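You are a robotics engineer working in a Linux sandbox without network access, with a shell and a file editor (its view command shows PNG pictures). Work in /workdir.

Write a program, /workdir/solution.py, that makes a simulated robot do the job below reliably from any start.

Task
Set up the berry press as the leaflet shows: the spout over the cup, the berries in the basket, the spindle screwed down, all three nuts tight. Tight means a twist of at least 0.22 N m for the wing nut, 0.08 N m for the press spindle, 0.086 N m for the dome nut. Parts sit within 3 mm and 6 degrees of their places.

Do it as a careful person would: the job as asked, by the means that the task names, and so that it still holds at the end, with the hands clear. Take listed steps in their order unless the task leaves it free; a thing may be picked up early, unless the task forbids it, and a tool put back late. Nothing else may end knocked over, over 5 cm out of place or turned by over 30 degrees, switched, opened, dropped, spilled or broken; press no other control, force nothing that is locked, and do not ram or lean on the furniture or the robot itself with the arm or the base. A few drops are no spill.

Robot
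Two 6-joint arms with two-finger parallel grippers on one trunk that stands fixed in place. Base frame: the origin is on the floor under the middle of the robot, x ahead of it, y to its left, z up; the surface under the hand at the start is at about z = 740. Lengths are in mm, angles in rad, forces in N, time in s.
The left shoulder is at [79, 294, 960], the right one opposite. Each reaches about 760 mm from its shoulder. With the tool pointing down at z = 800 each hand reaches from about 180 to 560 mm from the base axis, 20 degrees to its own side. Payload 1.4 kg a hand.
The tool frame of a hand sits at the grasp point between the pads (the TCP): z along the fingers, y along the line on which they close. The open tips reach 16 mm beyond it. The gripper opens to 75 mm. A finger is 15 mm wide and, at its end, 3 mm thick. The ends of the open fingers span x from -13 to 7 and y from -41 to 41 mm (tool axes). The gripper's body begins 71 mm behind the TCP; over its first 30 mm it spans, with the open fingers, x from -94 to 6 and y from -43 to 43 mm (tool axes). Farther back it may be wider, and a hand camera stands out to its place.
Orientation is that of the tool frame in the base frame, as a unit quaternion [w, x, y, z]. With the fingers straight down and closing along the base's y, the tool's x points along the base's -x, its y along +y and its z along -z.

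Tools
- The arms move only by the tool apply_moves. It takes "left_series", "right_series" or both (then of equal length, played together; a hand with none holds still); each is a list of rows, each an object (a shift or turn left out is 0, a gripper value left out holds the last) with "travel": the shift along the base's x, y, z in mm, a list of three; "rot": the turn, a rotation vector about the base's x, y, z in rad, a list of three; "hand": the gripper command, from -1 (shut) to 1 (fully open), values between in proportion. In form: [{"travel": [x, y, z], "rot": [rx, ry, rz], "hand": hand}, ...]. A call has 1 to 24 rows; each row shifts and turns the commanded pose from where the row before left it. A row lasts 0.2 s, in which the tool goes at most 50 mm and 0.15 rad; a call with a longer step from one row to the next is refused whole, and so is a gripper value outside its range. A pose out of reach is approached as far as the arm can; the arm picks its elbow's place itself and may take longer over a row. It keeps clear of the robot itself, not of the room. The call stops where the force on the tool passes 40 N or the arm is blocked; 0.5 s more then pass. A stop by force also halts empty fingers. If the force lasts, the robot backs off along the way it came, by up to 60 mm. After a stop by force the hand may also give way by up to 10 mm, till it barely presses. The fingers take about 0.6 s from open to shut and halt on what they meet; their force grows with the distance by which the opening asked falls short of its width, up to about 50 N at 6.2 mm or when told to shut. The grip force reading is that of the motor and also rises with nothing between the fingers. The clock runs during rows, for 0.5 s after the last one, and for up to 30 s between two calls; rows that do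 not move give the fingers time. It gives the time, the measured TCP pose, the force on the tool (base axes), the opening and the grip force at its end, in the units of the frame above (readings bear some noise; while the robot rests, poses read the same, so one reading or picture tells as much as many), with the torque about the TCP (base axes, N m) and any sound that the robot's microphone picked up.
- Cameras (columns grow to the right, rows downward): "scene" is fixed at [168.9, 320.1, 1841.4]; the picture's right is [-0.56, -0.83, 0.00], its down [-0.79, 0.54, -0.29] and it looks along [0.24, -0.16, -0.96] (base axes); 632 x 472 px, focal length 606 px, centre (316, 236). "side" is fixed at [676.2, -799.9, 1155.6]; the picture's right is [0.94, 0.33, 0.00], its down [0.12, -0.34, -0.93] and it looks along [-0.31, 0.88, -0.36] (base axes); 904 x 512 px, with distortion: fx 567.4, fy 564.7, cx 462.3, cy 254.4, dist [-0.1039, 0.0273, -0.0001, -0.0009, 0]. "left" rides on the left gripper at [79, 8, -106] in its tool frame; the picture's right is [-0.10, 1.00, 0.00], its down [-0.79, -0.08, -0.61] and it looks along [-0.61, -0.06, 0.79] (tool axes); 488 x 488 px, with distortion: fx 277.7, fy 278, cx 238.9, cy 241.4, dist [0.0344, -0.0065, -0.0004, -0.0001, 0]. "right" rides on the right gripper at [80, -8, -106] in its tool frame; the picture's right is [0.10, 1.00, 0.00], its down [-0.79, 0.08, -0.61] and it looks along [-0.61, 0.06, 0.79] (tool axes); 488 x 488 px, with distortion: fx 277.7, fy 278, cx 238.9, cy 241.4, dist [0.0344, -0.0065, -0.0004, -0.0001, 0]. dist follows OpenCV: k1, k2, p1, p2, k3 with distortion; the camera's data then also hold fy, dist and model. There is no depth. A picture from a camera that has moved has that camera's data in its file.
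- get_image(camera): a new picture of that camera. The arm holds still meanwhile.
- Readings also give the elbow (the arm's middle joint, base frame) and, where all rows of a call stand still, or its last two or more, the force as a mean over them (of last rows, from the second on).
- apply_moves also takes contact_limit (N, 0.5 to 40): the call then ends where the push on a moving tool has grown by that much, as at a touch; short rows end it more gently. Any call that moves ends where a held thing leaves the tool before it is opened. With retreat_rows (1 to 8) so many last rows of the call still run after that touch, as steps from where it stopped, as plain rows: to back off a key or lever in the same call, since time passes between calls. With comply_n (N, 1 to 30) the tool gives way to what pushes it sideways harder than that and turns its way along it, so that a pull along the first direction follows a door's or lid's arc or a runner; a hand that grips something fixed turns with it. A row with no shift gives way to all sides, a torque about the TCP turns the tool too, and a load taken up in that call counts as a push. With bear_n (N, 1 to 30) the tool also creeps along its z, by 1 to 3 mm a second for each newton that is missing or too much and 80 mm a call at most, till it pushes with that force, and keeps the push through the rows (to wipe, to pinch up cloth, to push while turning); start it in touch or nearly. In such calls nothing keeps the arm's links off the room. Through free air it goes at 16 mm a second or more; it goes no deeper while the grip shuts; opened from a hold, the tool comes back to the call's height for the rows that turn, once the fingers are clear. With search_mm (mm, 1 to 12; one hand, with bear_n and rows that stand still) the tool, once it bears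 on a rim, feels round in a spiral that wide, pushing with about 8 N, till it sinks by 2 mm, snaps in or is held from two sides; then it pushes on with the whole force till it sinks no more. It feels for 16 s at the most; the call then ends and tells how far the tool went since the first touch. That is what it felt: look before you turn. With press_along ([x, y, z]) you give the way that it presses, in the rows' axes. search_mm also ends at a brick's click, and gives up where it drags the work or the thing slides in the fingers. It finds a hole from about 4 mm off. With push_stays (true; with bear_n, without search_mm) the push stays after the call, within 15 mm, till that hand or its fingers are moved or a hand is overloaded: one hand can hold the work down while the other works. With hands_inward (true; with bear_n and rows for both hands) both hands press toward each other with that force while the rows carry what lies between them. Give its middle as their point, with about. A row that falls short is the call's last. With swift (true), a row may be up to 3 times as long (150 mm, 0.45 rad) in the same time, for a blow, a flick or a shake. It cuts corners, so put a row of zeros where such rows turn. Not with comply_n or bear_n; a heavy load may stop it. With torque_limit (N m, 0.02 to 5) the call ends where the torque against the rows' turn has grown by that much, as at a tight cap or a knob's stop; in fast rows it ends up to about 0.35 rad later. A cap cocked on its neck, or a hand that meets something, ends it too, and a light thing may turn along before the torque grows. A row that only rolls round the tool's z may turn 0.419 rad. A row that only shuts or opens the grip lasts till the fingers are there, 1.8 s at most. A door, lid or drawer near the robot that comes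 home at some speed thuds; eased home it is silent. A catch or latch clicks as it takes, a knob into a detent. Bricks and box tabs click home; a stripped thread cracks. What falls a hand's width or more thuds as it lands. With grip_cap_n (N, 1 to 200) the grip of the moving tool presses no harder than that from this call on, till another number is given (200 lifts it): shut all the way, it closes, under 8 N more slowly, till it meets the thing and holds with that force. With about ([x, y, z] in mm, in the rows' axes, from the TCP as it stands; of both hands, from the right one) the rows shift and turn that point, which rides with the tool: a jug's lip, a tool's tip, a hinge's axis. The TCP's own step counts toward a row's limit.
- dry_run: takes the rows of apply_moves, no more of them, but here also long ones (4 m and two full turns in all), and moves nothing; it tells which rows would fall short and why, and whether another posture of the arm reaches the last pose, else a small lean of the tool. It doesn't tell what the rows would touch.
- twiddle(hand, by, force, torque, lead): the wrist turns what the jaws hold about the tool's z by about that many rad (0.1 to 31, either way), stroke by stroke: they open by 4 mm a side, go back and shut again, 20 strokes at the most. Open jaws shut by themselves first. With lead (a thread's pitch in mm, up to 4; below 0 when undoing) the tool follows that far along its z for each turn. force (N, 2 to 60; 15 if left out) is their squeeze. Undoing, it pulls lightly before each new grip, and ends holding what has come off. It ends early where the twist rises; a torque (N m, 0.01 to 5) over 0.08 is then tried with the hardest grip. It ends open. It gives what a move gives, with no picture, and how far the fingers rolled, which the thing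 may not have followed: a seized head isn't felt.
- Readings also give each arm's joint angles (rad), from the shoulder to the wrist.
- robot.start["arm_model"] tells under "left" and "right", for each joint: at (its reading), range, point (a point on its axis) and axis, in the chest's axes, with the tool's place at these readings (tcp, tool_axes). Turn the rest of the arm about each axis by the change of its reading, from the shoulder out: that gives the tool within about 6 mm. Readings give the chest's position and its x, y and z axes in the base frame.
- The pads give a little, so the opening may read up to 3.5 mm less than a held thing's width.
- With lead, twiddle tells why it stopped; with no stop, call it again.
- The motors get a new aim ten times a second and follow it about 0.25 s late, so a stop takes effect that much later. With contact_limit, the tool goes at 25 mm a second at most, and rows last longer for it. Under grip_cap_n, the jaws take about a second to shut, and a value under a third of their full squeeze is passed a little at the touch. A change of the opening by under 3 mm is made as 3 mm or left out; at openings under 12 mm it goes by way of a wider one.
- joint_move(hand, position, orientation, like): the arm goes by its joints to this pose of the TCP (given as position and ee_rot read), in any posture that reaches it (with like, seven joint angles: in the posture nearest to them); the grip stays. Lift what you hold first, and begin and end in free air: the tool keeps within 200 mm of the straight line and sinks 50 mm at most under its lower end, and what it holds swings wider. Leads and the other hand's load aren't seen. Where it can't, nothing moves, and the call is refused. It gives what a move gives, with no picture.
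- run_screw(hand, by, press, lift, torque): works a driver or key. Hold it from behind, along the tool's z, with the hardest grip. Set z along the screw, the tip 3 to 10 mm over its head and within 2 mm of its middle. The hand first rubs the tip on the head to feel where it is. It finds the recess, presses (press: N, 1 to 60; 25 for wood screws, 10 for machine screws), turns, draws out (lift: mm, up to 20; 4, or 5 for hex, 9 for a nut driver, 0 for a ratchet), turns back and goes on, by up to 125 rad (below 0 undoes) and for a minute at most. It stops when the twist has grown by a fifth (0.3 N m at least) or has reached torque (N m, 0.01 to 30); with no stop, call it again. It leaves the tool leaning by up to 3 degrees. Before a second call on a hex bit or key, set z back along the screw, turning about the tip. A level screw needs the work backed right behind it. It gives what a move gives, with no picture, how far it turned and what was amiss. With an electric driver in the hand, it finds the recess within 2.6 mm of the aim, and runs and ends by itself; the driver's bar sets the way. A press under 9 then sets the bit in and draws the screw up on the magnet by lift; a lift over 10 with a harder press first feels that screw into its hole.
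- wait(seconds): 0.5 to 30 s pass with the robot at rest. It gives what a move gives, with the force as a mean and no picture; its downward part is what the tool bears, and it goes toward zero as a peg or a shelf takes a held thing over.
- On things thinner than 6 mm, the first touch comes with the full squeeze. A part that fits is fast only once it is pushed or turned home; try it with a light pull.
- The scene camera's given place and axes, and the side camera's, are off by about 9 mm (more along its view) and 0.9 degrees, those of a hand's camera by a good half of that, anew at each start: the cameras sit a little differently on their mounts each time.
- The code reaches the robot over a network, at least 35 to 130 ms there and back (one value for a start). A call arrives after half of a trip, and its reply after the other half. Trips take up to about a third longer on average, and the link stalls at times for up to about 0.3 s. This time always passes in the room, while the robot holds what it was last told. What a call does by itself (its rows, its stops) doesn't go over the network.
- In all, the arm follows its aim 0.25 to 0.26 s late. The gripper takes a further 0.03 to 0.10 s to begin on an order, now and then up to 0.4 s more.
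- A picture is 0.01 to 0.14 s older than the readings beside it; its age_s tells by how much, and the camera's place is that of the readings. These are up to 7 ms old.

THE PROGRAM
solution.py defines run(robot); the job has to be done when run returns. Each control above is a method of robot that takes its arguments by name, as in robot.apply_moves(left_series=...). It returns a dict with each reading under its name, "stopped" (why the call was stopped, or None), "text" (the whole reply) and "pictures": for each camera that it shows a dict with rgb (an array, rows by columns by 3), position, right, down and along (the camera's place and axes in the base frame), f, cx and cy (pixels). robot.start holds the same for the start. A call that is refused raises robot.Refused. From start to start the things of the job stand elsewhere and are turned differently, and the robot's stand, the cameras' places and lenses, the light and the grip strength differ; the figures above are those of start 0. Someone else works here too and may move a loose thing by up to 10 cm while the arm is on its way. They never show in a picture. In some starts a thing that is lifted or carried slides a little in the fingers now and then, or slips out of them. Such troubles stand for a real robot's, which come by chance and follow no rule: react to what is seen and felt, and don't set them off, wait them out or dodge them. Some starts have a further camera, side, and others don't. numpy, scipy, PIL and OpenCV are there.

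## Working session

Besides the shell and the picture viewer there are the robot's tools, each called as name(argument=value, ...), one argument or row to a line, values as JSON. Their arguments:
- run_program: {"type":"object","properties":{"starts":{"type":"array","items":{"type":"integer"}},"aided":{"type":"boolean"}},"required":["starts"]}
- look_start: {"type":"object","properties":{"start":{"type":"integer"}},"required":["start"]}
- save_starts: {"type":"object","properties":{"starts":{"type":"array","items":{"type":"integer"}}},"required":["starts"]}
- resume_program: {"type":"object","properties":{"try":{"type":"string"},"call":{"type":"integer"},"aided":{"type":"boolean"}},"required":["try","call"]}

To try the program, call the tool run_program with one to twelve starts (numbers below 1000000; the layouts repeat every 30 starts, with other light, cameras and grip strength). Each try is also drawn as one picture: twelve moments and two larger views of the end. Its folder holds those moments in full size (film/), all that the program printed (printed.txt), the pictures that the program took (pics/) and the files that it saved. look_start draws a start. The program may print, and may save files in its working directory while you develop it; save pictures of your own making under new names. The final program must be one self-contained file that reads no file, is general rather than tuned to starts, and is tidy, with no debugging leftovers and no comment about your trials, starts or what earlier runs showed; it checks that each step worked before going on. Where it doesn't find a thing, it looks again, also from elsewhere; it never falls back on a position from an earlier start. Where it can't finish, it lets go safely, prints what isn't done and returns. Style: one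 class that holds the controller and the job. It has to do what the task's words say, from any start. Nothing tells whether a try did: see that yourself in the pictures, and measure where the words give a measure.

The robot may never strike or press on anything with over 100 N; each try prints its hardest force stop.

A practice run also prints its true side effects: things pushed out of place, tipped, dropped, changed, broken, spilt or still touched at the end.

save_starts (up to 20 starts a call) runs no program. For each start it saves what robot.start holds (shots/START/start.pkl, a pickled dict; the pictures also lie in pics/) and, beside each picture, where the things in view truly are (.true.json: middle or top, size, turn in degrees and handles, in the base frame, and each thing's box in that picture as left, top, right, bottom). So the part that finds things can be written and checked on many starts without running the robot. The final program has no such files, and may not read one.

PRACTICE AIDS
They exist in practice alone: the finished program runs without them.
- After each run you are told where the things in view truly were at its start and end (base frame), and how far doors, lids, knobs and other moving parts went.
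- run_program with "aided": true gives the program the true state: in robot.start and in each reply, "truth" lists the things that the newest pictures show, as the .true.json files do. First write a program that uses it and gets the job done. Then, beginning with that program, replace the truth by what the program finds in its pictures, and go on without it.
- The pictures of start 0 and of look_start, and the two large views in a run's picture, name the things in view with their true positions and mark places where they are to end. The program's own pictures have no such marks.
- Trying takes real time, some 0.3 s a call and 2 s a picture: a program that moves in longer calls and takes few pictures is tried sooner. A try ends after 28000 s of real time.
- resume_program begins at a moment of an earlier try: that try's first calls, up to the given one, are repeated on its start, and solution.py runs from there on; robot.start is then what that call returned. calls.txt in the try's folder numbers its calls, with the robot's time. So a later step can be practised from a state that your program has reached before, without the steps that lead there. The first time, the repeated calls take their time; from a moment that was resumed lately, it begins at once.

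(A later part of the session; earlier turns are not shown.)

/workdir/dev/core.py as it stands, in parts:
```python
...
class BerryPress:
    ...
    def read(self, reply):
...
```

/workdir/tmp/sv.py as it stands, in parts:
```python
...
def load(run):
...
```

```bash
cd /workdir && cat src/pa_survey.py && cat dev/hooks.py dev/t_f.py dev/build.py dev/log.py
```

```text
    # ------------------------------------------------------------ finding things

    def finds(self, view, parts, others):
        """What a picture shows of these parts, no two in one place: (odds, weight of the evidence, kind, pose)."""
        grid = grid_of(self.table, *TABLE_HALF + 10, 3)
        contrast, matches = contrasts(view.tints(grid)), []
        for kind in {part.kind: None for part in parts}:
            alike = [part for part in parts if part.kind == kind]
            part = min(alike, key=lambda part: part.trust)
            points = [np.append(each.spot[:2], TABLE) for each in alike
                      if each.spot is not None and view.shown(each, self.pose_of(each), others) > 0.3]
            reaches = [0.4 * part.radius + 28] * len(points)
            for point in view.blobs(part, grid, contrast, others) if part.trust < SURE else ():
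                if all(norm((point - each)[:2]) > 0.3 * part.radius + 15 for each in points):
                    points.append(point)
                    reaches.append(0.6 * part.radius + (30 if kind == "basket" else 8))
            missing = len(alike)
            for point, reach in zip(points, reaches):
                found = view.match(part, point, reach, others) if missing else []
                matches += [(odds, part, T) for odds, T in found if odds > -4]
                missing -= any(odds > 6 for odds, _ in found)
        matches.sort(key=lambda match: -match[0])
        outlines = [cv2.convexHull(view.project(apply(T, part.cloud)).astype(np.float32)) for _, part, T in matches]
        free, finds = np.ones(len(matches), bool), []
        for i, (odds, part, T) in enumerate(matches):
            if not free[i] or odds < -1.5:
                continue
            lead = odds + 2
            for k, (rival, other, place) in enumerate(matches):
                shared = cv2.intersectConvexConvex(outlines[i], outlines[k])[0]
                if free[k] and shared > 0.4 * min(cv2.contourArea(outlines[i]), cv2.contourArea(outlines[k])):
                    free[k] = False
                    if other is not part or abs(wrap(offset(place, T)[5], 2 * PI / part.yaws)) > 0.3:
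                        lead = min(lead, 2 * (odds - rival))
            sharp = min(1, max(1.3, part.radius / 40) / view.grain(T[:3, 3])) * view.shown(part, T, others)
            finds.append((odds, min(lead, 5) * sharp ** 2 + 0.02 * (odds + 2), part.kind, T))
        return finds

    def scan(self, view, arm=None, parts=None):
        """Notes what a picture shows of the things on the table."""
        loads = [each.load for each in self.arms if each.load]
        loose = [part for part in parts or self.parts.values() if part.seat is None and part not in loads]
        others = [(part.solids, self.pose_of(part)) for part in self.standing(loose) + loads]
        for kinds in ROUNDS:
            group, eye = [part for part in loose if part.kind in kinds], inv(view.T)
            screens = {part: self.pose_of(part) for part in group if part.top > 100 and part.spot is not None}
            for odds, weight, kind, T in self.finds(view, group, others) if group else ():
                T = view.T @ eye @ T
                alike = [part for part in group if part.kind == kind]
                same = [part for part in alike if part.spot is not None and norm(
                    (part.spot_at(T) - part.spot) * (1, 1, 100)) < 20 + 0.1 * part.radius + 10 * view.grain(T[:3, 3])]
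                part = max(same, key=lambda part: part.trust) if same else min(alike, key=lambda part: part.trust, default=None)
                dbg("   find", kind, "%.1f" % weight, part and part.name, "same" * len(same), T[:2, 3])
                if part is None or not same and weight < part.trust:
                    continue
                group = [each for each in group if each is not part]
                if not same or part.trust < min(weight, 1):
                    part.spot, part.trust = part.spot_at(T), part.trust * bool(same)
                    self.unsettle(part, 25, 0.15)
                part.trust += weight if arm else min(weight, 1.5)
                if odds > 2 or part.top > 100:
                    screens[part] = T
                if arm and weight > 0.5 and part.name != "leaflet":
                    before = inv(view.T)
                    self.sight(arm, view, part, flat(*part.spot_at(T), (T @ inv(part.rest))[2, 3]) @ part.rest)
                    screens = {each: view.T @ before @ place for each, place in screens.items()}
            others += [(part.solids, T) for part, T in screens.items()]

    @staticmethod
    def prospects(cameras, points):
        """How likely each of these hand cameras is to make out a thing at each of the points."""
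        rays = points - cameras[:, None, :3, 3]
        x, y, z = np.moveaxis(rays @ cameras[:, :3, :3], -1, 0)
        beside_fingers = (np.abs(x) < 0.72 * z) & (y < -0.12 * z) | (np.abs(x) < 0.15 * z) & (y < 0.35 * z)
        distance = norm(rays, axis=2)
        near = np.minimum(np.minimum(distance / 220, 320 / distance), 0.92) ** 1.5
        return (beside_fingers & (y > -0.72 * z)) * near * np.sqrt(np.abs(rays[..., 2]) / distance)

    def go_look(self, points, chances, eyes, arms=None):
        """Takes a hand to where it is likeliest to see a thing that has these chances to be at the points.

        It keeps away from the earlier places of the camera in eyes, and adds the new one.
        Returns the arm, and how well it sees each point.
        """
        tall = [part for part in self.standing() if part.top > 100]
        lowest = TABLE + (90 if len(tall) == 2 else 240)
        likely = np.argsort(-chances)[:300] if np.sort(chances)[-300:].sum() > 0.8 * chances.sum() else slice(0, None, 4)
        options = []
        for arm in arms or self.arms:
            tools = arm.views[arm.views[:, 2, 3] > lowest]
            cameras = tools @ arm.mount
            fresh = np.prod([1 - 0.9 * np.exp(-(norm(cameras[:, :3, 3] - eye, axis=1) / 120) ** 2) for eye in eyes], 0)
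            fresh = fresh * (1 - norm(tools[:, :3, 3] - arm.tool()[:3, 3], axis=1) / 3000)
            options += zip(self.prospects(cameras, points[likely]) @ chances[likely] * fresh, fresh, [arm] * len(tools), tools)
        best = (0,)
        for hope, fresh, arm, T in sorted(options, key=lambda option: -option[0]):
            if hope < 1.15 * best[0] or hope == 0:
                break
            if self.room(arm, [arm.solve(T)], 75).min() < 35:
                continue
            eye = apply(T, arm.mount[:3, 3])
            shown = self.prospects((T @ arm.mount)[None], points)[0] * ~ROBOT.hides(points, eye)
            for part in tall:
                back = inv(self.pose_of(part))
                local = apply(back, points)
                shown *= ~hidden(part.solids, local, apply(back, eye)) | (norm(local, axis=1).max() < part.size)
            best = max(best, (shown[likely] @ chances[likely] * fresh, arm, T, shown, eye), key=lambda option: option[0])
        if len(best) == 1:
            raise Trouble("no hand can look there")
        _, arm, T, shown, eye = best
        eyes.append(eye)
        self.make_way(arm)
        self.travel(arm, T, None if arm.load else 75)
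        return arm, shown

    def locate(self, parts, looks):
        """Looks from place after place till these parts are surely found."""
        points = grid_of(shifted(self.table, 12 * UP), *TABLE_HALF - 15, 20).reshape(-1, 3)
        unseen, eyes = 1.0 * (self.clearance(np.c_[points, 0 * points[:, 0]], self.parts.values()) > 0), []
        for _ in range(looks):
            chances = 0
            for part in parts:
                if part.trust < (1 if part.name == "leaflet" else SURE):
                    chances += unseen / len(points) * (1 if part.spot is None else 0.2)
                    if part.spot is not None:
                        variance = self.covariance[part.slot, part.slot][0, 0] + 400 + 0.2 * part.radius ** 2
                        bell = np.exp(-0.5 * ((points[:, :2] - part.spot[:2]) ** 2).sum(1) / variance)
                        chances += np.sqrt(unseen) * bell / (bell.sum() + 1e-9)
            if not np.any(chances):
                return
            arm, shown = self.go_look(points, chances, eyes)
            dbg("LOOK", arm.name, eyes[-1], self.robot.t, {p.name: round(p.trust, 1) for p in parts if p.trust < SURE})
            self.scan(self.look(arm), arm)
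            unseen *= 1 - shown

    def overview(self):
        """Parks both hands, and scans the scene camera's picture."""
        for arm in sorted(self.arms, key=lambda arm: -arm.side * arm.tool()[1, 3]):
            self.park(arm)
        self.scan(View(self.robot.get_image(camera="scene")["pictures"]["scene"]))

    def survey(self):
        """Finds everything on the table, and calibrates the hands' cameras and the arms on the way."""
        frame = self.frame
        self.scan(View(self.robot.start["pictures"]["scene"]), parts=[frame, self.parts["leaflet"]])
        self.overview()
        for arm in self.arms:
            pictures = []
            for gap in (30, 75):
                self.fingers(arm, gap)
                pictures.append((self.robot.get_image(camera=arm.name)["pictures"][arm.name], gap))
            dbg("mount", self.fit_mount(arm, pictures))
        if frame.trust < 1:
            self.locate([frame], 20)
        if frame.trust < 1:
            raise Trouble("the frame is not found")
        before = frame.spot.copy()
        marks = [(x, 0, z) for x in (-POST_X, POST_X) for z in (20, 160)] + [(0, RING_Y, 15), (0, 0, PLATTER)]
        for arm in self.arms:
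            eyes = []
            for _ in range(3):
                self.go_look(apply(self.pose_of(frame), marks), np.ones(len(marks)), eyes, [arm])
                self.scan(self.look(arm), arm, [frame])
            dbg("CAL", arm.errors / DEG, frame.spot)
        error = (frame.spot - before) * (1, 1, 0)
        self.table = shifted(self.table, error)
        for part in self.standing([frame]):
            part.spot += error
        self.locate(list(self.parts.values()), 24)
        corners = apply(self.table, [(*corner, 0) for corner in (TABLE_HALF - 35) * list(product((-1, 1), repeat=2))])
        self.area = np.vstack([corners[:, :2], *[part.footprint(self.pose_of(part)) for part in self.standing() if part.trust > SURE]])

    def lose(self, part):
        """Notes that a part has left a hand or its seat, and may be anywhere near."""
        T = self.pose_of(part)
        dbg("LOST", part.name, T[:3, 3])
        for arm in self.arms:
            arm.load = None if arm.load is part else arm.load
        part.spot, part.seat, part.trust, part.caught = np.append(T[:2, 3], yaw_of(T)), None, 0, False

    def find_again(self, parts):
        """Looks for parts that aren't where they were thought to be."""
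        for part in parts:
            part.trust = 0
            self.unsettle(part, 60, 1)
        self.overview()
        self.locate(parts, 14)

import sys, pickle, time, os, traceback
ORDER = list(STEPS)
np.set_printoptions(precision=2, suppress=True, linewidth=200)
sys.stdout = open('out.txt', 'w', buffering=1)
NAMES = {'berry press frame': 'frame', 'enamel juice cup': 'cup', 'spouted juice pan': 'pan', 'grooved drain disc': 'disc',
         'perforated press basket': 'basket', 'muslin berry parcel': 'berries', 'pressing plate': 'plate', 'press yoke': 'yoke',
         'cross handle': 'handle', 'wing nut': 'wing', 'press spindle': 'spindle', 'dome nut': 'dome', 'spindle holder': 'holder', 'leaflet': 'leaflet'}
def truth_spots(things):
    out = {}
    for t in things:
        k = NAMES.get(t['name'], t['name']); c = np.array(t['centre']); R = rot_z(t['yaw'] * DEG)
        if k == 'wing': k = 'wing 2' if 'wing 1' in out else 'wing 1'
        p = c + R @ [0, {'frame': 34, 'pan': 16}.get(k, 0), 0]
        out[k] = np.array([p[0], p[1], (t['yaw'] - 90 * (k == 'spindle')) * DEG])
    return out
class Counting:
    def __init__(s, robot): s.r = robot; s.n = 0; s.start = robot.start; s.Refused = robot.Refused; s.log = []; s.truth = robot.start.get('truth'); s.t = 0
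    def __getattr__(s, k):
        f = getattr(s.r, k)
        def g(**kw):
            r = f(**kw); s.n += 1
            if 'truth' in r and r['truth']: s.truth = r['truth']
            s.t = r.get('time_s', s.t)
            with open('calls.pkl', 'ab') as fh: pickle.dump((s.n, k, kw, {a: b for a, b in r.items() if a != 'pictures'}), fh)
            if r.get('stopped'): print('   !! call', s.n, k, 'stopped:', r['stopped'])
            snd = [l for l in r.get('text', '').split('\n') if 'sound' in l or 'heard' in l]
            if snd: print('   !! call', s.n, snd)
            return r
        return g
def overlay(view, items, name, sc=2):
    im = cv2.resize(view.rgb[:, :, ::-1], None, fx=sc, fy=sc, interpolation=cv2.INTER_CUBIC)
    for px, col in zip(items, [(0, 255, 0), (255, 255, 0), (255, 0, 255), (0, 255, 255)] * 5):
        for u, v in px:
            cv2.circle(im, (int(((u + .5) * sc - .5) * 16), int(((v + .5) * sc - .5) * 16)), 9, col, -1, cv2.LINE_AA, 4)
    os.makedirs('ov', exist_ok=True); cv2.imwrite('ov/%s.jpg' % name, im, [1, 88])
def show(x): return np.r_[x[:3], np.array(x[3:]) / DEG].round(2)
def _true_rel(j, part, T):
    if not j.robot.truth or part.spot is not None: return ''
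    th = [t for t in j.robot.truth if NAMES.get(t['name']) == part.kind]; F = truth_spots(j.robot.truth).get('frame')
    if not th or F is None or getattr(j, '_seen', None) is None: return ''
    mid = {'pan': (0, -16, 10)}.get(part.kind, (0, 0, part.points[:, 2].max() / 2))
    mine = apply(inv(j._seen) @ T, mid); t = min(th, key=lambda t: norm(apply(inv(flat(*F)), t['centre']) - mine))
    return 'ERR %s tilt %s' % (j._seen[:3, :3] @ (mine - apply(inv(flat(F[0], F[1], F[2] + wrap(yaw_of(j._seen) - F[2]).clip(-0.009, 0.009))), t['centre'])), t['tilt'])
_lap = BerryPress.look_at_press
def _lap2(j, arm, name=None):
    j._seen = None; v, j._seen = _lap(j, arm, name); return v, j._seen
BerryPress.look_at_press = _lap2
def _note(j, view, part, T, others, share, x, chi):
    if not hasattr(view, 'tag'): view.tag = '%04d' % j.robot.n; view.items = []
    view.items.append(view.samples(part.solids, T, others)[1]); overlay(view, view.items, view.tag)
    print('   see', view.tag, part.name, 'share %.2f chi %.1f' % (share, chi), show(x), _true_rel(j, part, T))
    os.makedirs('fits', exist_ok=True)
    with open('fits/%s.pkl' % view.tag, 'ab') as f:
        pickle.dump(dict(part=part.name, T=T, cam=view.T, share=share, tools=[(a.name, a.tool(), a.gap, a.load and a.load.name) for a in j.arms],
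                         others={p.name: j.pose_of(p) for p in j.parts.values()}, seated=[p.name for p in j.parts.values() if p.seat is not None]), f)
BerryPress.note = _note
def save_state(j, name, **extra):
    d = {k: v for k, v in vars(j).items() if not callable(v) and k not in ('robot', 'reply', 'parts', 'arms', 'left', 'right', 'frame')}
    parts = {k: {a: v for a, v in vars(p).items() if a not in ('solids', 'grip', 'grips', 'cloud', 'grasps', 'size', 'points', 'step', 'enough', 'alike', 'top', 'radius', 'tint', 'weight')} for k, p in j.parts.items()}
    class P(pickle.Pickler):
        def persistent_id(s, o): return o.name if isinstance(o, (Arm, Part)) else [(p.name, p.grips.index(o)) for p in j.parts.values() if o in p.grips][0] if isinstance(o, Grip) else None
    os.makedirs('ck', exist_ok=True)
    with open('ck/%s.pkl' % name, 'wb') as f: P(f).dump((d, [dict(vars(a)) for a in j.arms], parts, extra, j.robot.n))
    print('CHECKPOINT', name, 'call', j.robot.n, 't', j.robot.t)
def load_state(j, run, name):
    import glob
    class U(pickle.Unpickler):
        def persistent_load(s, k): return j.parts[k[0]].grips[k[1]] if isinstance(k, tuple) else j.left if k == 'left' else j.right if k == 'right' else j.parts[k]
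    d, arms, parts, extra, n = U(open(sorted(glob.glob('/workdir/runs/%s*/ck/%s.pkl' % (run, name)))[0], 'rb')).load()
    vars(j).update(d); j.robot.n = n
    for a, v in zip(j.arms, arms): vars(a).update(v)
    for k, v in parts.items(): vars(j.parts[k]).update({a: b for a, b in v.items() if a != 'grip'})
    return extra
def true_of(j, *names, cam='scene'):
    j.robot.get_image(camera=cam)
    for t in j.robot.truth:
        if NAMES.get(t['name']) in names: print('   TRUE', {k: v for k, v in t.items() if k not in ('box', 'size')})
def dbg(*a):
    if a and a[0] == 'DONE': save_state(a[2], a[1] + '_done'); print('cpu %.0f' % time.process_time())
    else: print(*a)

def run(robot):
    robot = Counting(robot); j = BerryPress(robot)
    _survey = j.survey
    def survey():
        _survey(); save_state(j, 'survey')
        print('SPOTS', {p.name: (None if p.spot is None else p.spot.round(1).tolist(), round(p.trust, 1)) for p in j.parts.values()})
    j.survey = survey
    try:
        j.work()
    except Exception:
        print('CRASH', traceback.format_exc())
    print('END t', robot.t, 'cpu', time.process_time(), 'calls', robot.n)
import glob,sys
src=''.join(open(f).read() for f in sorted(glob.glob('/workdir/src/p*.py')))
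open('/workdir/dev/core.py','w').write(src)
if len(sys.argv)>1 and sys.argv[1]=='final':
    open('/workdir/solution.py','w').write(src)
elif len(sys.argv)>1:
    open('/workdir/solution.py','w').write(src+'\n'+open('/workdir/dev/hooks.py').read()+'\n'+open(sys.argv[1]).read())
# log.py RUNNO: key lines of each start
import sys,glob,re
for run in sorted(glob.glob('/workdir/runs/%s*'%sys.argv[1])):
    print('==',run.split('/')[-1]); n=0; last=''; L=open(run+'/out.txt').read().split('\n'); done=[]
    for i,l in enumerate(L):
        if l.startswith('CHECKPOINT'): last=l.split(' call')[0][11:].replace('_done',''); continue
        if re.match(r'Trouble|CRASH|Not done|The |END|LOST|ASIDE|   SLID|   fell|\w*Error|  File.*solution',l) or ('!!' in l and 'torque grew' not in l):
            print('  [%s] %d: %s'%(last,i+1,re.sub(r'; the commanded.*|stopped in row \d+ |apply_moves stopped: ','',l.strip())[:170]))
```

```bash
cd /workdir && cat src/p3_vision.py
```

```text
# ---------------------------------------------------------------- pictures

class View:
    """A picture with the pose of its camera, and the means to fit known solids to it."""

    def __init__(self, picture, T=None):
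        axes = np.stack([picture["right"], picture["down"], picture["along"]], 1)
        self.T = pose(rot_nearest(axes), picture["position"]) if T is None else T
        self.focal = np.array([picture["f"], picture.get("fy", picture["f"])])
        self.centre = np.array([picture["cx"], picture["cy"]])
        self.dist = np.array(picture.get("dist", np.zeros(5)), float)
        self.rgb = np.asarray(picture["rgb"])
        self.smooth = cv2.GaussianBlur(self.rgb.astype(np.float32), (0, 0), 0.6)
        self.blockers = [([ROBOT], pose())]
        self.strengths, self.levels = None, {}

    def coarser(self, factor):
        """The same view with pixels that are about this many times as large."""
        factor = 1.3 ** max(round(np.log(factor) / np.log(1.3)), 0)
        if factor not in self.levels:
            view = self.levels[factor] = copy(self)
            view.smooth = cv2.resize(self.smooth, None, fx=1 / factor, fy=1 / factor, interpolation=cv2.INTER_AREA)
            view.focal, view.centre, view.strengths = self.focal / factor, (self.centre + 0.5) / factor - 0.5, None
        self.levels[factor].T = self.T
        return self.levels[factor]

    def project(self, points):
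        local = (np.asarray(points, float) - self.T[:3, 3]) @ self.T[:3, :3]
        depth = np.maximum(local[..., 2], 1e-3)
        x, y = local[..., 0] / depth, local[..., 1] / depth
        r = np.minimum(x * x + y * y, 3)
        k1, k2, p1, p2, k3 = self.dist
        g = 1 + r * (k1 + r * (k2 + r * k3))
        u, v = x * g + 2 * p1 * x * y + p2 * (r + 2 * x * x), y * g + p1 * (r + 2 * y * y) + 2 * p2 * x * y
        return np.stack([u, v], -1) * self.focal + self.centre

    def inside(self, pixels, margin=3):
        return ((pixels > margin) & (pixels < np.array(self.smooth.shape[1::-1]) - 1 - margin)).all(-1)

    def tints(self, points):
        """Brightness, redness and blueness, as logarithms, toward a grid of points; NaN beyond the picture."""
        pixels = self.project(points).astype(np.float32)
        red, green, blue = np.moveaxis(np.log(cv2.remap(self.smooth, pixels, None, cv2.INTER_LINEAR) + 10), -1, 0)
        return np.where(self.inside(pixels)[..., None], np.stack([green, red - green, blue - green], -1), np.nan)

    def behind(self, things, points):
        """Which of the points are hidden by any of the things, given as (solids, pose)."""
        hit = np.zeros(points.shape[:-1], bool)
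        for solids, T in things:
            back = inv(T)
            hit[~hit] = hidden(solids, apply(back, points[~hit]), apply(back, self.T[:3, 3]))
        return hit

    def samples(self, solids, T, others=()):
        """The visible edge points of solids at T: points, pixels, normals in the picture, weights."""
        eye = self.T[:3, 3]
        local_eye = apply(inv(T), eye)
        rows = np.vstack([solid.edges(local_eye) for solid in solids])
        points = apply(T, rows[:, :3])
        pixels = self.project(points)
        seen = self.inside(pixels) & ((points - eye) @ self.T[:3, 2] > 15)
        seen[seen] = ~self.behind([(solids, T), *self.blockers, *others], points[seen])
        rows, pixels = rows[seen], pixels[seen]
        tangent = self.project(apply(T, rows[:, :3] + 0.2 * rows[:, 3:6])) - pixels
        length = norm(tangent, axis=1) + 1e-9
        normals = np.stack([tangent[:, 1], -tangent[:, 0]], 1) / length[:, None]
        return points[seen], pixels, normals, rows[:, 6] * np.minimum(5 * length, 1)

    def nearest_edges(self, pixels, normals, spread):
        """For each pixel, how far along its normal the likeliest edge lies, and how clear it is."""
        reach = np.ceil(2.2 * spread)
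        steps = np.arange(-reach - 0.5, reach + 0.6, 0.5)
        colour = 0
        for aside in (-1.2, 0, 1.2):
            grid = pixels[:, None] + steps[:, None] * normals[:, None] + aside * (normals[:, None, ::-1] * (-1, 1))
            colour = colour + cv2.remap(self.smooth, grid.astype(np.float32), None, cv2.INTER_LINEAR,
                                        borderMode=cv2.BORDER_REPLICATE) / 3
        slope = (colour[:, 2:] - colour[:, :-2]) / (colour.mean(1, keepdims=True) + 15)
        grey = slope.mean(2, keepdims=True)
        g = np.sqrt(grey[..., 0] ** 2 + 3 * ((slope - grey) ** 2).sum(2))
        left, mid, right, steps = g[:, :-2], g[:, 1:-1], g[:, 2:], steps[2:-2]
        peak = mid * ((mid >= left) & (mid > right))
        best = np.arange(len(g)), (peak / (peak + 0.12) * np.exp(-0.5 * (steps / spread) ** 2)).argmax(1)
        bend = np.minimum(left[best] - 2 * mid[best] + right[best], -1e-6)
        distance = steps[best[1]] + 0.25 * np.clip((left[best] - right[best]) / bend, -1, 1)
        return distance, peak[best] ** 2 / (peak[best] ** 2 + 0.07 ** 2)

    def fit(self, solids, T, mean, covariance, others=(), spreads=(3, 2, 1.5, 1.2, 1, 1)):
        """Refines the pose T, given the covariance of its offset from mean.

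        Returns the pose, the covariance that is left, and the share of the visible edges that was
        found. Edges may all seem a little too far out or in, which is allowed for as a seventh unknown.
        """
        prior = np.zeros((7, 7))
        prior[:6, :6], prior[6, 6] = inv(covariance), 1 / 0.15 ** 2
        for spread in spreads:
            points, pixels, normals, weights = self.samples(solids, T, others)
            if len(points) < 12:
                return T, covariance, 0.0
            distance, clear = self.nearest_edges(pixels, normals, spread)
            G = np.stack([((self.project(points + 0.01 * e) - pixels) * normals).sum(1) * 100 for e in np.eye(3)], 1)
            outward = pixels - pixels.mean(0)
            swell = (outward * normals).sum(1) / norm(outward, axis=1).mean()
            J = np.column_stack([G, np.cross(points - T[:3, 3], G), swell])
            x, x0 = np.zeros(7), np.append(offset(T, mean), 0)
            for _ in range(5):
                trust = weights * clear / (1 + (2 * (distance - J @ x) / spread) ** 2) ** 1.5 / spread ** 2
                left = inv(J.T * trust @ J + prior)
                x = left @ (J.T * trust @ distance - prior @ x0)
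            T = nudged(T, x[:6])
        found = weights * clear * np.exp(-0.5 * ((distance - J @ x) / 0.8) ** 2)
        return T, left[:6, :6], found.sum() / weights.sum()

    def hunt(self, solids, T, mean, covariance, others):
        """Like fit, for a large thing whose pose is doubtful: the best fit from many leans and turns round T."""
        leans = np.arange(-5, 5.1, 2.5) * DEG
        poses = [nudged(T, np.array([0, 0, 0, *turn])) for turn in product(leans, leans, leans[::2])]
        found = self.coarser(2.2).search(solids, poses, disc_of_shifts(30, 3, (-16, 0, 16)), others)
        fits = [self.fit(solids, start, mean, covariance, others, (5, 4, 3, 2, 1.5, 1, 1)) for _, start in found[:6]]
        return max(fits, key=lambda fit: fit[2], default=(T, covariance, 0.0))

    def edge_strengths(self):
        """How clear an edge lies at each pixel, for each of twelve directions of its normal."""
        if self.strengths is None:
            image = cv2.GaussianBlur(self.smooth, (0, 0), 0.5)
            level = cv2.GaussianBlur(image, (0, 0), 3) + 15
            slopes = [cv2.Sobel(image, cv2.CV_32F, dx, 1 - dx, scale=1 / 8) / level for dx in (1, 0)]
            greys = [s.mean(2, keepdims=True) for s in slopes]
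            gx, gy = (np.concatenate([g, 1.73 * (s - g)], 2) for s, g in zip(slopes, greys))
            xx, yy, xy = (gx * gx).sum(2), (gy * gy).sum(2), (gx * gy).sum(2)
            turns = [(float(np.cos(a)), float(np.sin(a))) for a in np.arange(12) * PI / 12]
            across = [np.sqrt(np.maximum(c * c * xx + s * s * yy + 2 * c * s * xy, 0)) for c, s in turns]
            clean = [np.maximum(across[k] - 1.5 * across[k - 6], 0) for k in range(12)]
            self.strengths = np.stack([cv2.GaussianBlur(g / (g + 0.04), (0, 0), 1.0) for g in clean])
        return self.strengths

    def search(self, solids, poses, shifts, others=(), most=160, least=5):
        """The best of the shifts for each of the poses, as (score, pose), the best first."""
        strengths, found = self.edge_strengths(), []
        for T in poses:
            points, _, normals, weights = self.samples(solids, T, others)
            if len(points) < 12:
                continue
            some = np.linspace(0, len(points) - 1, min(most, len(points))).astype(int)
            bins = np.rint(np.arctan2(normals[some, 1], normals[some, 0]) * 12 / PI).astype(int) % 12
            pixels = np.rint(self.project(points[some] + shifts[:, None])).astype(int)
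            u, v = (np.clip(pixels[..., i], 0, strengths.shape[2 - i] - 1) for i in (0, 1))
            scores = strengths[bins, v, u] @ weights[some] / (weights[some].sum() + least)
            found.append((scores.max(), shifted(T, shifts[scores.argmax()])))
        return sorted(found, key=lambda item: -item[0])

    def judge(self, part, T, share, others):
        """The log odds that a part lies at T, from the share of its edges found and the colours in and round it."""
        eye, corners = self.T[:3, 3], apply(T, part.points)
        shadow = eye + (corners - eye) * ((eye[2] - TABLE) / np.maximum(eye[2] - corners[:, 2:], 0.4 * (eye[2] - TABLE)))
        low, high = shadow.min(0)[:2], shadow.max(0)[:2]
        step = max(1.0, (high - low).max() / 70)
        grid = grid_of(flat(*(low + high) / 2, z=TABLE - 1), *(high - low) / 2 + 30 * step, step)
        tints = self.tints(grid)
        inside, clear = self.behind([(part.solids, T)], grid), np.isfinite(tints[..., 0])
        near = cv2.distanceTransform(np.uint8(~inside), cv2.DIST_L2, 3) * step < 14 + 0.1 * part.radius
        clear[near] &= ~self.behind([*self.blockers, *others], grid[near])
        body, rim = inside & clear, near & ~inside & clear
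        if body.sum() < 20 or rim.sum() < 20:
            return -np.inf
        contrast = contrasts(tints)
        alike = likeness(contrast, part.tint)
        stray = norm((contrast[body].mean(0) - part.tint) / ((0.13, 0.022, 0.03) + (0, 0.12, 0.17) * np.abs(part.tint)))
        colours = (5 * alike[body].mean() - 4 * min(alike[rim].sum() / body.sum(), 1) - 1.2 * min(stray, 6)
                   + 4.2 * woodiness(contrast[rim], 0, 0.08).mean() - 5.4)
        return 13.5 * (share - SHARES[part.kind]) + colours * (0.35 if part.kind == "basket" else 1)

    def shown(self, part, T, others):
        """The share of a part at T that is in the picture and behind nothing else."""
        points = apply(T, part.cloud)
        return (self.inside(self.project(points)) & ~self.behind([*self.blockers, *others], points)).mean()

    def grain(self, point):
        """The size of a pixel at a point."""
        return norm(point - self.T[:3, 3]) / self.focal[0]

    def blobs(self, part, grid, contrast, others, most=10):
        """The places on the table at which the colour is most like a part's, from a grid of contrasts 3 mm apart."""
        scale = max(0.15 * (18 if part.kind == "spindle" else min(part.radius, 25 + 0.25 * part.radius)), 1.33)
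        alike = likeness(contrast, part.tint).astype(np.float32)
        middle, n = cv2.GaussianBlur(alike, (0, 0), scale), part.radius / 3 + part.top / 6 + scale
        ways = [np.rint(n * rot_z(k * PI / 12)[:2, 0]).astype(int) for k in range(12)]
        through = np.max([np.minimum(np.roll(middle, way, (0, 1)), np.roll(middle, -way, (0, 1))) for way in ways], 0)
        response = middle - 0.5 * cv2.GaussianBlur(alike, (0, 0), 2.5 * scale) - 0.7 * through
        peaks = (response == cv2.dilate(response, np.ones((int(5 * scale) | 1,) * 2))) & (response > 0.1)
        points, eye = grid[peaks][np.argsort(-response[peaks])], self.T[:3, 3]
        points = points[~self.behind([*self.blockers, *others], points)][:most]
        return eye + (points - eye) * (1 - 0.4 * part.top / (eye[2] - TABLE))

    def match(self, part, point, reach, others):
        """How a part lies best on the table within reach of a point, and how at quite another turn: (odds, pose)."""
        grain = self.grain(point)
        step, period = max(part.radius / 20, 1.2, grain, reach / 25), 2 * PI / part.yaws
        yaws = np.arange(0, period, min(2 * step / part.radius, 0.25)) if part.yaws < 24 else [0]
        coarse = self.coarser(step / grain / 1.3)
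        covariance = np.diag([5, 5, 3, 0.01, 0.01, 0.1 if part.yaws < 24 else 0.001]) ** 2
        found = coarse.search(part.solids, [flat(*point[:2], yaw) @ part.rest for yaw in yaws], disc_of_shifts(reach, step), others, 100)
        matches = []
        while found and len(matches) < 2:
            start = found[0][1]
            T = coarse.fit(part.solids, start, start, covariance, others, (2, 1.5, 1))[0]
            T, _, share = self.fit(part.solids, T, start, covariance, others)
            matches.append((self.judge(part, T, share, others), T))
            if matches[0][0] < -2:
                break
            if part.kind == "pan" and len(matches) == 1:
                return self.spouts(part, T, covariance, others)
            found = [item for item in found if abs(wrap(offset(item[1], T)[5], period)) > period / 4]
        return matches

    def spout_turns(self, pan, T, span, others):
        """A pan whose bowl lies at T, turned by up to span: (score of the spout's edges, pose), the best first."""
        turns = [T @ pose(rot_z(yaw)) for yaw in np.arange(-span, span, min(span / 25, 0.04))]
        return self.search(pan.solids[1:], turns, np.zeros((1, 3)), [*others, (pan.solids[:1], T)], least=40)

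    def spouts(self, pan, T, covariance, others):
        """Matches for a pan whose bowl lies at T, with the two likeliest turns of its spout."""
        found, matches = self.spout_turns(pan, T, PI, others), []
        while found and len(matches) < 2:
            T, _, share = self.fit(pan.solids, found[0][1], found[0][1], covariance, others)
            matches.append((min(self.judge(pan, T, share, others), 0.5 + 30 * max(found[0][0] - 0.15, 0)), T))
            found = [item for item in found if abs(offset(item[1], T)[5]) > 0.5]
        return matches


def disc_of_shifts(radius, step, heights=(0,)):
    ticks = np.arange(-(radius // step), radius // step + 1) * step
    return np.array([(x, y, z) for x in ticks for y in ticks for z in heights if np.hypot(x, y) <= radius], float)


def grid_of(T, half_x, half_y, step):
    """Points on the x-y plane of the pose T, rows along x and columns along y."""
    x, y = np.meshgrid(np.arange(-half_x, half_x + 1, step), np.arange(-half_y, half_y + 1, step), indexing="ij")
    return apply(T, np.stack([x, y, 0 * x], -1))


def wood_tint(tints):
    """The table's redness and blueness in this light, from tints that mostly show it."""
    tint = np.array(WOOD)
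    for spread in (0.12, 0.07, 0.05, 0.05):
        weights = woodiness(tints, tint, spread)
        tint = (np.nansum(tints[..., 1:] * weights[..., None], (0, 1)) + WOOD) / (weights.sum() + 1)
    return tint


def woodiness(tints, tint, spread=0.05):
    """How much each of the tints is like the table's, from 0 to 1."""
    return np.nan_to_num(np.exp(-0.5 * (((tints[..., 1:] - tint) / (0.7 * spread, spread)) ** 2).sum(-1)))


def contrasts(tints):
    """A grid of tints less those of the bare table round each."""
    weights = woodiness(tints, wood_tint(tints))[..., None] + 1e-9
    sums = np.dstack([np.nan_to_num(tints) * weights, weights])
    sums = cv2.resize(cv2.GaussianBlur(sums[::2, ::2], (0, 0), 6), sums.shape[1::-1]) + 0.01 * sums.sum((0, 1)) / weights.sum()
    return tints - sums[..., :3] / sums[..., 3:]


def likeness(contrast, tint):
    """How likely each contrast is to come from a thing of this tint, rather than from the table or something else."""
    spread, grain = (0.35, 0.045, 0.06) + (0, 0.35, 0.4) * np.abs(tint), np.array([0.15, 0.025, 0.035])
    own = np.exp(-0.5 * (((contrast - tint) / spread) ** 2).sum(-1))
    table = np.exp(-0.5 * ((contrast / grain) ** 2).sum(-1)) * (spread / grain).prod()
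    return np.nan_to_num(own / (own + table + 0.03))


def find_table(view, step=6):
    """The spot of the table top, with its x pointing away from the robot, from its colour and its edges."""
    tint = wood_tint(view.tints(grid_of(flat(520, 0), 160, 350, step)))
    rows, columns = (2 * TABLE_HALF / step).astype(int)
    best = (-np.inf,)
    for yaw in np.arange(-75, 75, 1.0) * DEG:
        grid = grid_of(flat(0, 0, yaw) @ pose(p=(550, 0, 0)), 600, 1000, step)
        tints = view.tints(grid)
        votes = np.where(np.isnan(tints[..., 0]), 0, np.minimum(woodiness(tints, tint), 0.4) - 0.1)
        score = cv2.blur(votes, (columns, rows), borderType=cv2.BORDER_CONSTANT)
        for axis, length, apart in ((0, (columns, 2), rows), (1, (2, rows), columns)):
            slope = np.nan_to_num(norm(np.gradient(tints * (1, 2, 2), axis=axis), axis=2))
            edge = cv2.blur(np.minimum(slope, 0.15), length, borderType=cv2.BORDER_CONSTANT)
            score += 0.25 * (np.roll(edge, apart // 2, axis) + np.roll(edge, -apart // 2, axis))
        best = max(best, (score.max(), *grid.reshape(-1, 3)[score.argmax(), :2], yaw))
    return np.array(best[1:])
```

```bash
cd /workdir && cp -r src tmp/src_ctx9 && python3 dev/log.py 047 | head -150
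```

```text
== 047_start72
  [cup] 123: Trouble: the pan is not where it was
  [basket] 264: Trouble: the fingers do not let go of the berries
  [basket] 265: LOST berries [602.91  13.25 840.63]
  [basket] 398: Trouble: the berries is not found
  [basket] 538: Trouble: the berries is not found
  [basket] 700: Trouble: the berries is not found
  [basket] 827: Trouble: the berries is not found
  [basket] 968: Trouble: the berries is not found
  [basket] 969: Not done: berries, plate, yoke, wing 1, wing 2, spindle, handle, dome (6 tries failed).
  [basket] 970: END t 1163.2 cpu 430.366001417 calls 389
== 047_start73
  [disc] 168: Trouble: the basket is not where it was
  [plate] 306: Trouble: the yoke is not where it was
  [wing 2] 637: Trouble: the spindle does not go in
  [dome] 772: The press is set up.
  [dome] 773: END t 1474.1 cpu 145.82894833 calls 761
== 047_start74
  [basket] 229: Trouble: the fingers do not let go of the berries
  [basket] 230: LOST berries [566.74 122.48 839.87]
  [basket] 395: Trouble: the berries is not found
  [basket] 551: Trouble: the berries is not found
  [basket] 708: Trouble: the berries is not found
  [basket] 866: Trouble: the berries is not found
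  [basket] 1028: Trouble: the berries is not found
  [basket] 1029: Not done: berries, plate, yoke, wing 1, wing 2, spindle, handle, dome (6 tries failed).
  [basket] 1030: END t 1131.6 cpu 445.889172794 calls 358
== 047_start75
  [basket] 213: Trouble: the fingers do not let go of the berries
  [basket] 214: LOST berries [375.79  74.97 838.26]
  [basket] 418: Trouble: the berries is not found
  [basket] 611: Trouble: the berries is not found
  [basket] 700: fell short [ 0.68 -1.12 61.19 -0.64  0.28 -0.18] [ 0.23 -0.75  2.4   0.87  1.55 -0.05]
  [basket] 702: fell short [ 0.78 -1.03 60.39 -0.63  0.39 -0.19] [ 0.23 -0.75  2.4   0.87  1.55 -0.05]
  [basket] 704: fell short [ 0.88 -0.93 59.39 -0.63  0.39 -0.19] [ 0.23 -0.75  2.41  0.87  1.55 -0.05]
  [basket] 705: Trouble: the left arm fell short
  [basket] 893: Trouble: the berries is not found
  [basket] 981: fell short [ 0.26 -2.29 60.7  -0.29 -0.1  -0.72] [ 0.25 -0.76  2.41  0.87  1.56 -0.05]
  [basket] 983: fell short [ 0.58 -1.8  59.9  -0.22 -0.07 -0.56] [ 0.25 -0.76  2.41  0.87  1.56 -0.05]
  [basket] 985: fell short [ 0.57 -1.89 59.9  -0.21 -0.07 -0.56] [ 0.25 -0.76  2.41  0.87  1.56 -0.05]
  [basket] 986: Trouble: the left arm fell short
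  [basket] 987: Not done: berries, plate, yoke, wing 1, wing 2, spindle, handle, dome (6 tries failed).
  [basket] 988: END t 1002.7 cpu 411.19141534 calls 333
== 047_start76
  [berries] 326: Trouble: the plate does not go in
  [plate] 475: Trouble: the yoke does not go in
  [yoke] 573: Trouble: the wing 1 does not go in
  [wing 2] 819: Trouble: the spindle does not go in
  [wing 2] 921: Trouble: the spindle does not go in
  [wing 2] 946: SLID [-19.58 -11.22  -0.78  -7.67  15.23   0.02]
  [wing 2] 1034: Trouble: the spindle does not go in
  [wing 2] 1036: Trouble: there is no place to put the spindle down
  [wing 2] 1037: Trouble: there is no place to put the spindle down
  [wing 2] 1038: Trouble: there is no place to put the spindle down
  [wing 2] 1039: Not done: spindle, handle, dome (6 tries failed).
  [wing 2] 1040: Trouble: there is no place to put the spindle down
  [wing 2] 1041: Trouble: there is no place to put the spindle down
  [wing 2] 1042: Trouble: there is no place to put the spindle down
  [wing 2] 1043: Trouble: there is no place to put the spindle down
  [wing 2] 1044: Trouble: there is no place to put the spindle down
  [wing 2] 1045: Trouble: there is no place to put the spindle down
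  [wing 2] 1046: The hands could not be withdrawn.
  [wing 2] 1047: END t 1888.2 cpu 173.172532667 calls 1005
== 047_start77
  [cup] 132: SLID [ 2.83  0.57 -1.1  -0.36 -4.4  -0.02]
  [plate] 299: Trouble: the yoke is not where it was
  [plate] 316: Trouble: the yoke is not where it was
  [plate] 333: Trouble: the yoke is not where it was
  [plate] 350: Trouble: the yoke is not where it was
  [plate] 367: Trouble: the yoke is not where it was
  [plate] 384: Trouble: the yoke is not where it was
  [plate] 385: Not done: yoke, wing 1, wing 2, spindle, handle, dome (6 tries failed).
  [plate] 386: END t 593.9 cpu 149.303534256 calls 275
== 047_start78
  [plate] 255: Trouble: the left arm was stopped: out of reach
  [plate] 288: Trouble: the left arm was stopped: out of reach
  [plate] 365: SLID [ 1.85  0.09  0.97  0.11 -3.25 -0.19]
  [plate] 367: Trouble: the yoke does not go in
  [wing 1] 522: fell short [ 17.01 -18.73  -0.68  -2.94  -1.82  -3.14] [ 0.91  0.91  0.72  0.96  1.41 -0.26]
  [wing 1] 523: fell short [ 17.03 -18.6   -0.67  -2.78  -1.91  -2.92] [ 0.91  0.91  0.73  0.95  1.41 -0.27]
  [wing 1] 524: fell short [ 17.03 -18.71  -0.06  -2.72  -2.    -2.94] [ 0.91  0.9   0.74  0.95  1.41 -0.27]
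  [wing 1] 525: Trouble: the right arm fell short
  [spindle] 803: Trouble: the handle does not go in
  [dome] 919: The press is set up.
  [dome] 920: END t 1766.7 cpu 253.071518528 calls 880
== 047_start79
  [plate] 247: Trouble: the yoke is not where it was
  [plate] 286: SLID [ -4.64  -1.5  -14.98  -3.35  14.67  -0.48]
  [plate] 295: SLID [-0.33 -0.12 11.01  1.72 -5.66  0.03]
  [wing 2] 494: Trouble: the spindle is not where it was
  [wing 2] 521: Trouble: the spindle is not where it was
  [wing 2] 541: Trouble: the spindle is not where it was
  [wing 2] 565: Trouble: the spindle is not where it was
  [dome] 751: The press is set up.
  [dome] 752: END t 1476.8 cpu 204.221208224 calls 708
== 047_start80
  [wing 2] 481: SLID [ 2.51  6.07  3.86  0.46 -1.51  0.  ]
  [wing 2] 576: Trouble: the spindle does not go in
  [wing 2] 680: Trouble: the spindle does not go in
  [spindle] 873: Trouble: the handle does not go in
  [handle] 934: Trouble: the fingers missed the dome
  [handle] 941: Trouble: the fingers missed the dome
  [handle] 953: Trouble: the fingers missed the dome
  [handle] 963: Trouble: the fingers missed the dome
  [handle] 973: Trouble: the fingers missed the dome
  [handle] 986: Trouble: the fingers missed the dome
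  [handle] 987: Not done: dome (6 tries failed).
  [handle] 988: END t 1799.4 cpu 193.750450353 calls 949
== 047_start81
  [wing 2] 493: !! call 435 (left hand): the arm was blocked (forearm on something outside)
  [wing 2] 494: Trouble: the left arm was stopped: (left hand): the arm was blocked (forearm on something outside)
  [wing 2] 495: !! call 439 joint_move stopped: stopped (left hand): the force on the tool passed its limit at 40 N (the readings are from after the stop)
  [wing 2] 497: fell short [-24.17   4.26 -24.44   0.11  -3.1   -4.49] [ 0.41  1.07  1.13  0.6   1.95 -1.98]
  [wing 2] 498: !! call 444 (left hand): the arm was blocked (forearm on something outside)
  [wing 2] 499: Trouble: the left arm was stopped: (left hand): the arm was blocked (forearm on something outside)
  [wing 2] 504: fell short [ 8.22 -2.55  1.36  1.06  7.31  3.96] [0.25 1.26 0.48 0.71 1.6  0.1 ]
  [wing 2] 506: fell short [20.49 -6.17 21.05  0.27  3.8   3.07] [0.25 1.25 0.44 0.69 1.59 0.09]
  [wing 2] 508: fell short [18.14 -5.45 10.05  0.66  5.36  2.43] [0.25 1.31 0.36 0.75 1.59 0.08]
  [wing 2] 509: Trouble: the left arm fell short
  [wing 2] 510: !! call 462 (left hand): the arm was blocked
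  [wing 2] 511: !! call 463 (left hand): the arm was blocked
  [wing 2] 512: !! call 464 (left hand): the arm was blocked (hand on something outside)
  [wing 2] 513: Trouble: the left arm was stopped: (left hand): the arm was blocked (hand on something outside)
  [wing 2] 514: !! call 466 (left hand): the arm was blocked (hand on something outside)
  [wing 2] 515: !! call 467 (left hand): the arm was blocked
  [wing 2] 517: fell short [ 6.77  0.23 35.76  0.86  2.55 -0.71] [ 0.17  1.2   0.48  0.76  1.19 -0.46]
  [wing 2] 519: fell short [11.16 -2.81 35.85  0.8   1.73 -0.93] [ 0.17  1.23  0.43  0.77  1.19 -0.46]
  [wing 2] 520: !! call 476 (left hand): the arm was blocked
  [wing 2] 521: Trouble: the left arm was stopped: (left hand): the arm was blocked
  [wing 2] 522: !! call 478 (left hand): the arm was blocked
  [wing 2] 523: !! call 479 (left hand): the arm was blocked
  [wing 2] 524: !! call 480 (left hand): the arm was blocked
  [wing 2] 525: Trouble: the left arm was stopped: (left hand): the arm was blocked
  [wing 2] 526: Not done: spindle, handle, dome (6 tries failed).
  [wing 2] 527: !! call 481 (left hand): the arm was blocked
  [wing 2] 528: Trouble: the left arm was stopped: (left hand): the arm was blocked
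  [wing 2] 529: !! call 483 (left hand): the arm was blocked
  [wing 2] 530: !! call 484 (left hand): the arm was blocked
  [wing 2] 531: !! call 485 (left hand): the arm was blocked
  [wing 2] 532: Trouble: the left arm was stopped: (left hand): the arm was blocked
  [wing 2] 533: !! call 487 (left hand): the arm was blocked
  [wing 2] 534: !! call 488 (left hand): the arm was blocked
  [wing 2] 535: !! call 489 (left hand): the arm was blocked
  [wing 2] 536: Trouble: the left arm was stopped: (left hand): the arm was blocked
  [wing 2] 537: !! call 491 (left hand): the arm was blocked
  [wing 2] 538: !! call 492 (left hand): the arm was blocked
  [wing 2] 539: !! call 493 (left hand): the arm was blocked
  [wing 2] 540: Trouble: the left arm was stopped: (left hand): the arm was blocked
  [wing 2] 541: !! call 495 (left hand): the arm was blocked
  [wing 2] 542: !! call 496 (left hand): the arm was blocked
```

```bash
cd /workdir && sed -n 240,266p runs/047_start72/out.txt; python3 - <<'E'
import pickle
def calls(run):
    out=[]
    with open('runs/%s/calls.pkl'%run,'rb') as f:
        while True:
            try: out.append(pickle.load(f))
            except EOFError: break
    return out
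for st in (72,73,74,75,76,77,78,79,80,81,82,83):
    C=calls('047_start%d'%st)
    for i,(n,k,kw,r) in enumerate(C):
        if kw.get('grip_cap_n')==5:
            arm='left' if 'left_series' in kw else 'right'
            s=[r[arm+'_finger_gap']]
            for (n2,k2,kw2,r2) in C[i+1:i+40]:
                if 'grip_cap_n' in kw2:
                    print(st,n,'shut',s, 'before',C[n2-2][3][arm+'_finger_gap'],'ask',(kw2[arm+'_series'][-1]['hand']+1)*37.5,'got',r2[arm+'_finger_gap'],'next',C[n2][3][arm+'_finger_gap'], r2['time_s']-C[n2-2][3]['time_s']); break
            break
E
```

```text
cpu 109
PLAN berries left last lean 42 42 [0.45 0.94 0.98 0.59 1.62 0.05] 302.6
   pinpoint [(5.0, array([1.99, 3.3 , 0.  ]))]
   see 0128 berries share 0.61 chi 0.1 [ 0.29  0.25  0.49  0.03 -0.09  0.03] 
   land [ 1.02 -0.23  1.03]
   at grasp [-1.02  0.23 -1.03 -0.13  0.09  0.06]
   gap 47.3 [-0.56 -0.25 -0.9  -0.1  -0.01  0.05] [ 1.5 -0.2  0.3]
   see 0133 frame share 0.71 chi 4.1 [-1.7   0.67  0.12 -0.12  0.11  0.15] 
   see 0134 frame share 0.70 chi 3.7 [-1.51  0.61  0.17 -0.12  0.08  0.15] 
   see 0134 basket share 0.74 chi 0.0 [ 0.06 -0.22  0.11  0.14  0.22 -0.  ] 
   see 0134 berries share 0.68 chi 0.0 [-1.61  0.59 -1.43  0.09 -0.38  0.  ] ERR [ 0.74 -1.06  1.12] tilt 1
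   see 0134 berries share 0.67 chi 0.0 [ 0.22 -0.17 -0.14  0.32 -0.12 -0.  ] ERR [ 0.46 -0.96  1.22] tilt 1
   line up [  0.64   2.41 -13.02   0.48   1.53   0.37]
   see 0136 frame share 0.71 chi 6.7 [ 0.15  2.17  0.45 -0.17  0.01  0.47] 
   see 0136 basket share 0.68 chi 0.0 [ 0.38 -0.07  0.06  0.03  0.09 -0.  ] 
   see 0136 berries share 0.65 chi 0.0 [-1.46  0.57 -1.41  0.2  -0.25 -0.  ] ERR [ 0.89 -1.07  0.97] tilt 0
   see 0136 berries share 0.63 chi 0.0 [ 0.07 -0.11 -0.05  0.51  0.18 -0.  ] ERR [ 0.36 -0.92  1.13] tilt 0
   line up [ 2.35  1.33 -2.98  0.19 -0.13  0.44]
   work in 0 0 [-1.38 -0.76 50.51] [-6.68  0.63 32.65  1.36  2.21 -0.3 ] entry 58 [-2.7  1.9 -0.5]
   see 0139 frame share 0.74 chi 1.0 [-0.7   0.89 -0.27  0.01  0.07  0.1 ] 
   see 0139 basket share 0.49 chi 0.0 [-0.85 -0.36  0.15 -0.01 -0.03 -0.  ] 
   see 0139 berries share 0.78 chi 0.0 [-0.92  0.38 -1.02  0.18  0.43  0.  ] ERR [ 2.26 -1.38  1.5 ] tilt 1
   see 0139 berries share 0.78 chi 0.0 [-0.5   0.15  0.1   0.5   0.88 -0.  ] ERR [ 2.83 -1.73  1.41] tilt 1
   seen [-4.05  2.26 33.75  1.18  2.82  0.06]
Trouble: the fingers do not let go of the berries
LOST berries [602.91  13.25 840.63]
   find frame 3.9 frame same [593.56  34.95]Traceback (most recent call last):
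  File "<stdin>", line 17, in <module>
KeyError: 'left_finger_gap'
```

```bash
cd /workdir && cat > tmp/cl.py <<'E'
import pickle
def calls(run):
    out=[]
    with open('/workdir/runs/%s/calls.pkl'%run,'rb') as f:
        while True:
            try: out.append(pickle.load(f))
            except EOFError: break
    return out
E
python3 - <<'E'
exec(open('tmp/cl.py').read())
for st in (72,73,74,75,76,77,78,79,80,81,82,83):
    C=calls('047_start%d'%st)
    for i,(n,k,kw,r) in enumerate(C):
        if kw.get('grip_cap_n')==5:
            arm='left' if 'left_series' in kw else 'right'
            s=[r[arm+'_finger_gap']]
            for (n2,k2,kw2,r2) in C[i+1:i+40]:
                if 'grip_cap_n' in kw2:
                    print(st,n,'shut',s,'ask',(kw2[arm+'_series'][-1]['hand']+1)*37.5,'got',r2[arm+'_finger_gap'],'next',[C[n2+k][3].get(arm+'_finger_gap') for k in (0,1)], r2[arm+'_grasp_force']); break
            break
E
```

```text
72 130 shut [47.3] ask 56.0 got 49.6 next [49.6, 0.0] 0.0
73 122 shut [46.9] ask 56.0 got 55.9 next [55.9, 55.9] 0.0
74 108 shut [46.4] ask 56.0 got 46.7 next [47.1, 0.0] 0.1
75 105 shut [45.5] ask 56.0 got 45.5 next [45.5, 0.0] 0.0
76 114 shut [45.3] ask 56.0 got 55.8 next [55.8, 55.8] 0.0
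77 125 shut [45.8] ask 56.0 got 56.1 next [56.1, 56.1] 0.0
78 107 shut [46.0] ask 56.0 got 55.6 next [55.6, 37.7] 0.0
79 110 shut [47.0] ask 56.0 got 55.7 next [55.8, 37.8] 0.0
80 112 shut [47.0] ask 56.0 got 56.6 next [56.6, 56.6] 0.1
81 127 shut [46.6] ask 56.0 got 56.3 next [56.3, 38.3] 0.0
82 141 shut [45.1] ask 71.0 got 70.7 next [70.7, 70.7] 0.0
83 123 shut [45.4] ask 56.0 got 45.8 next [45.8, 0.0] 0.0
```

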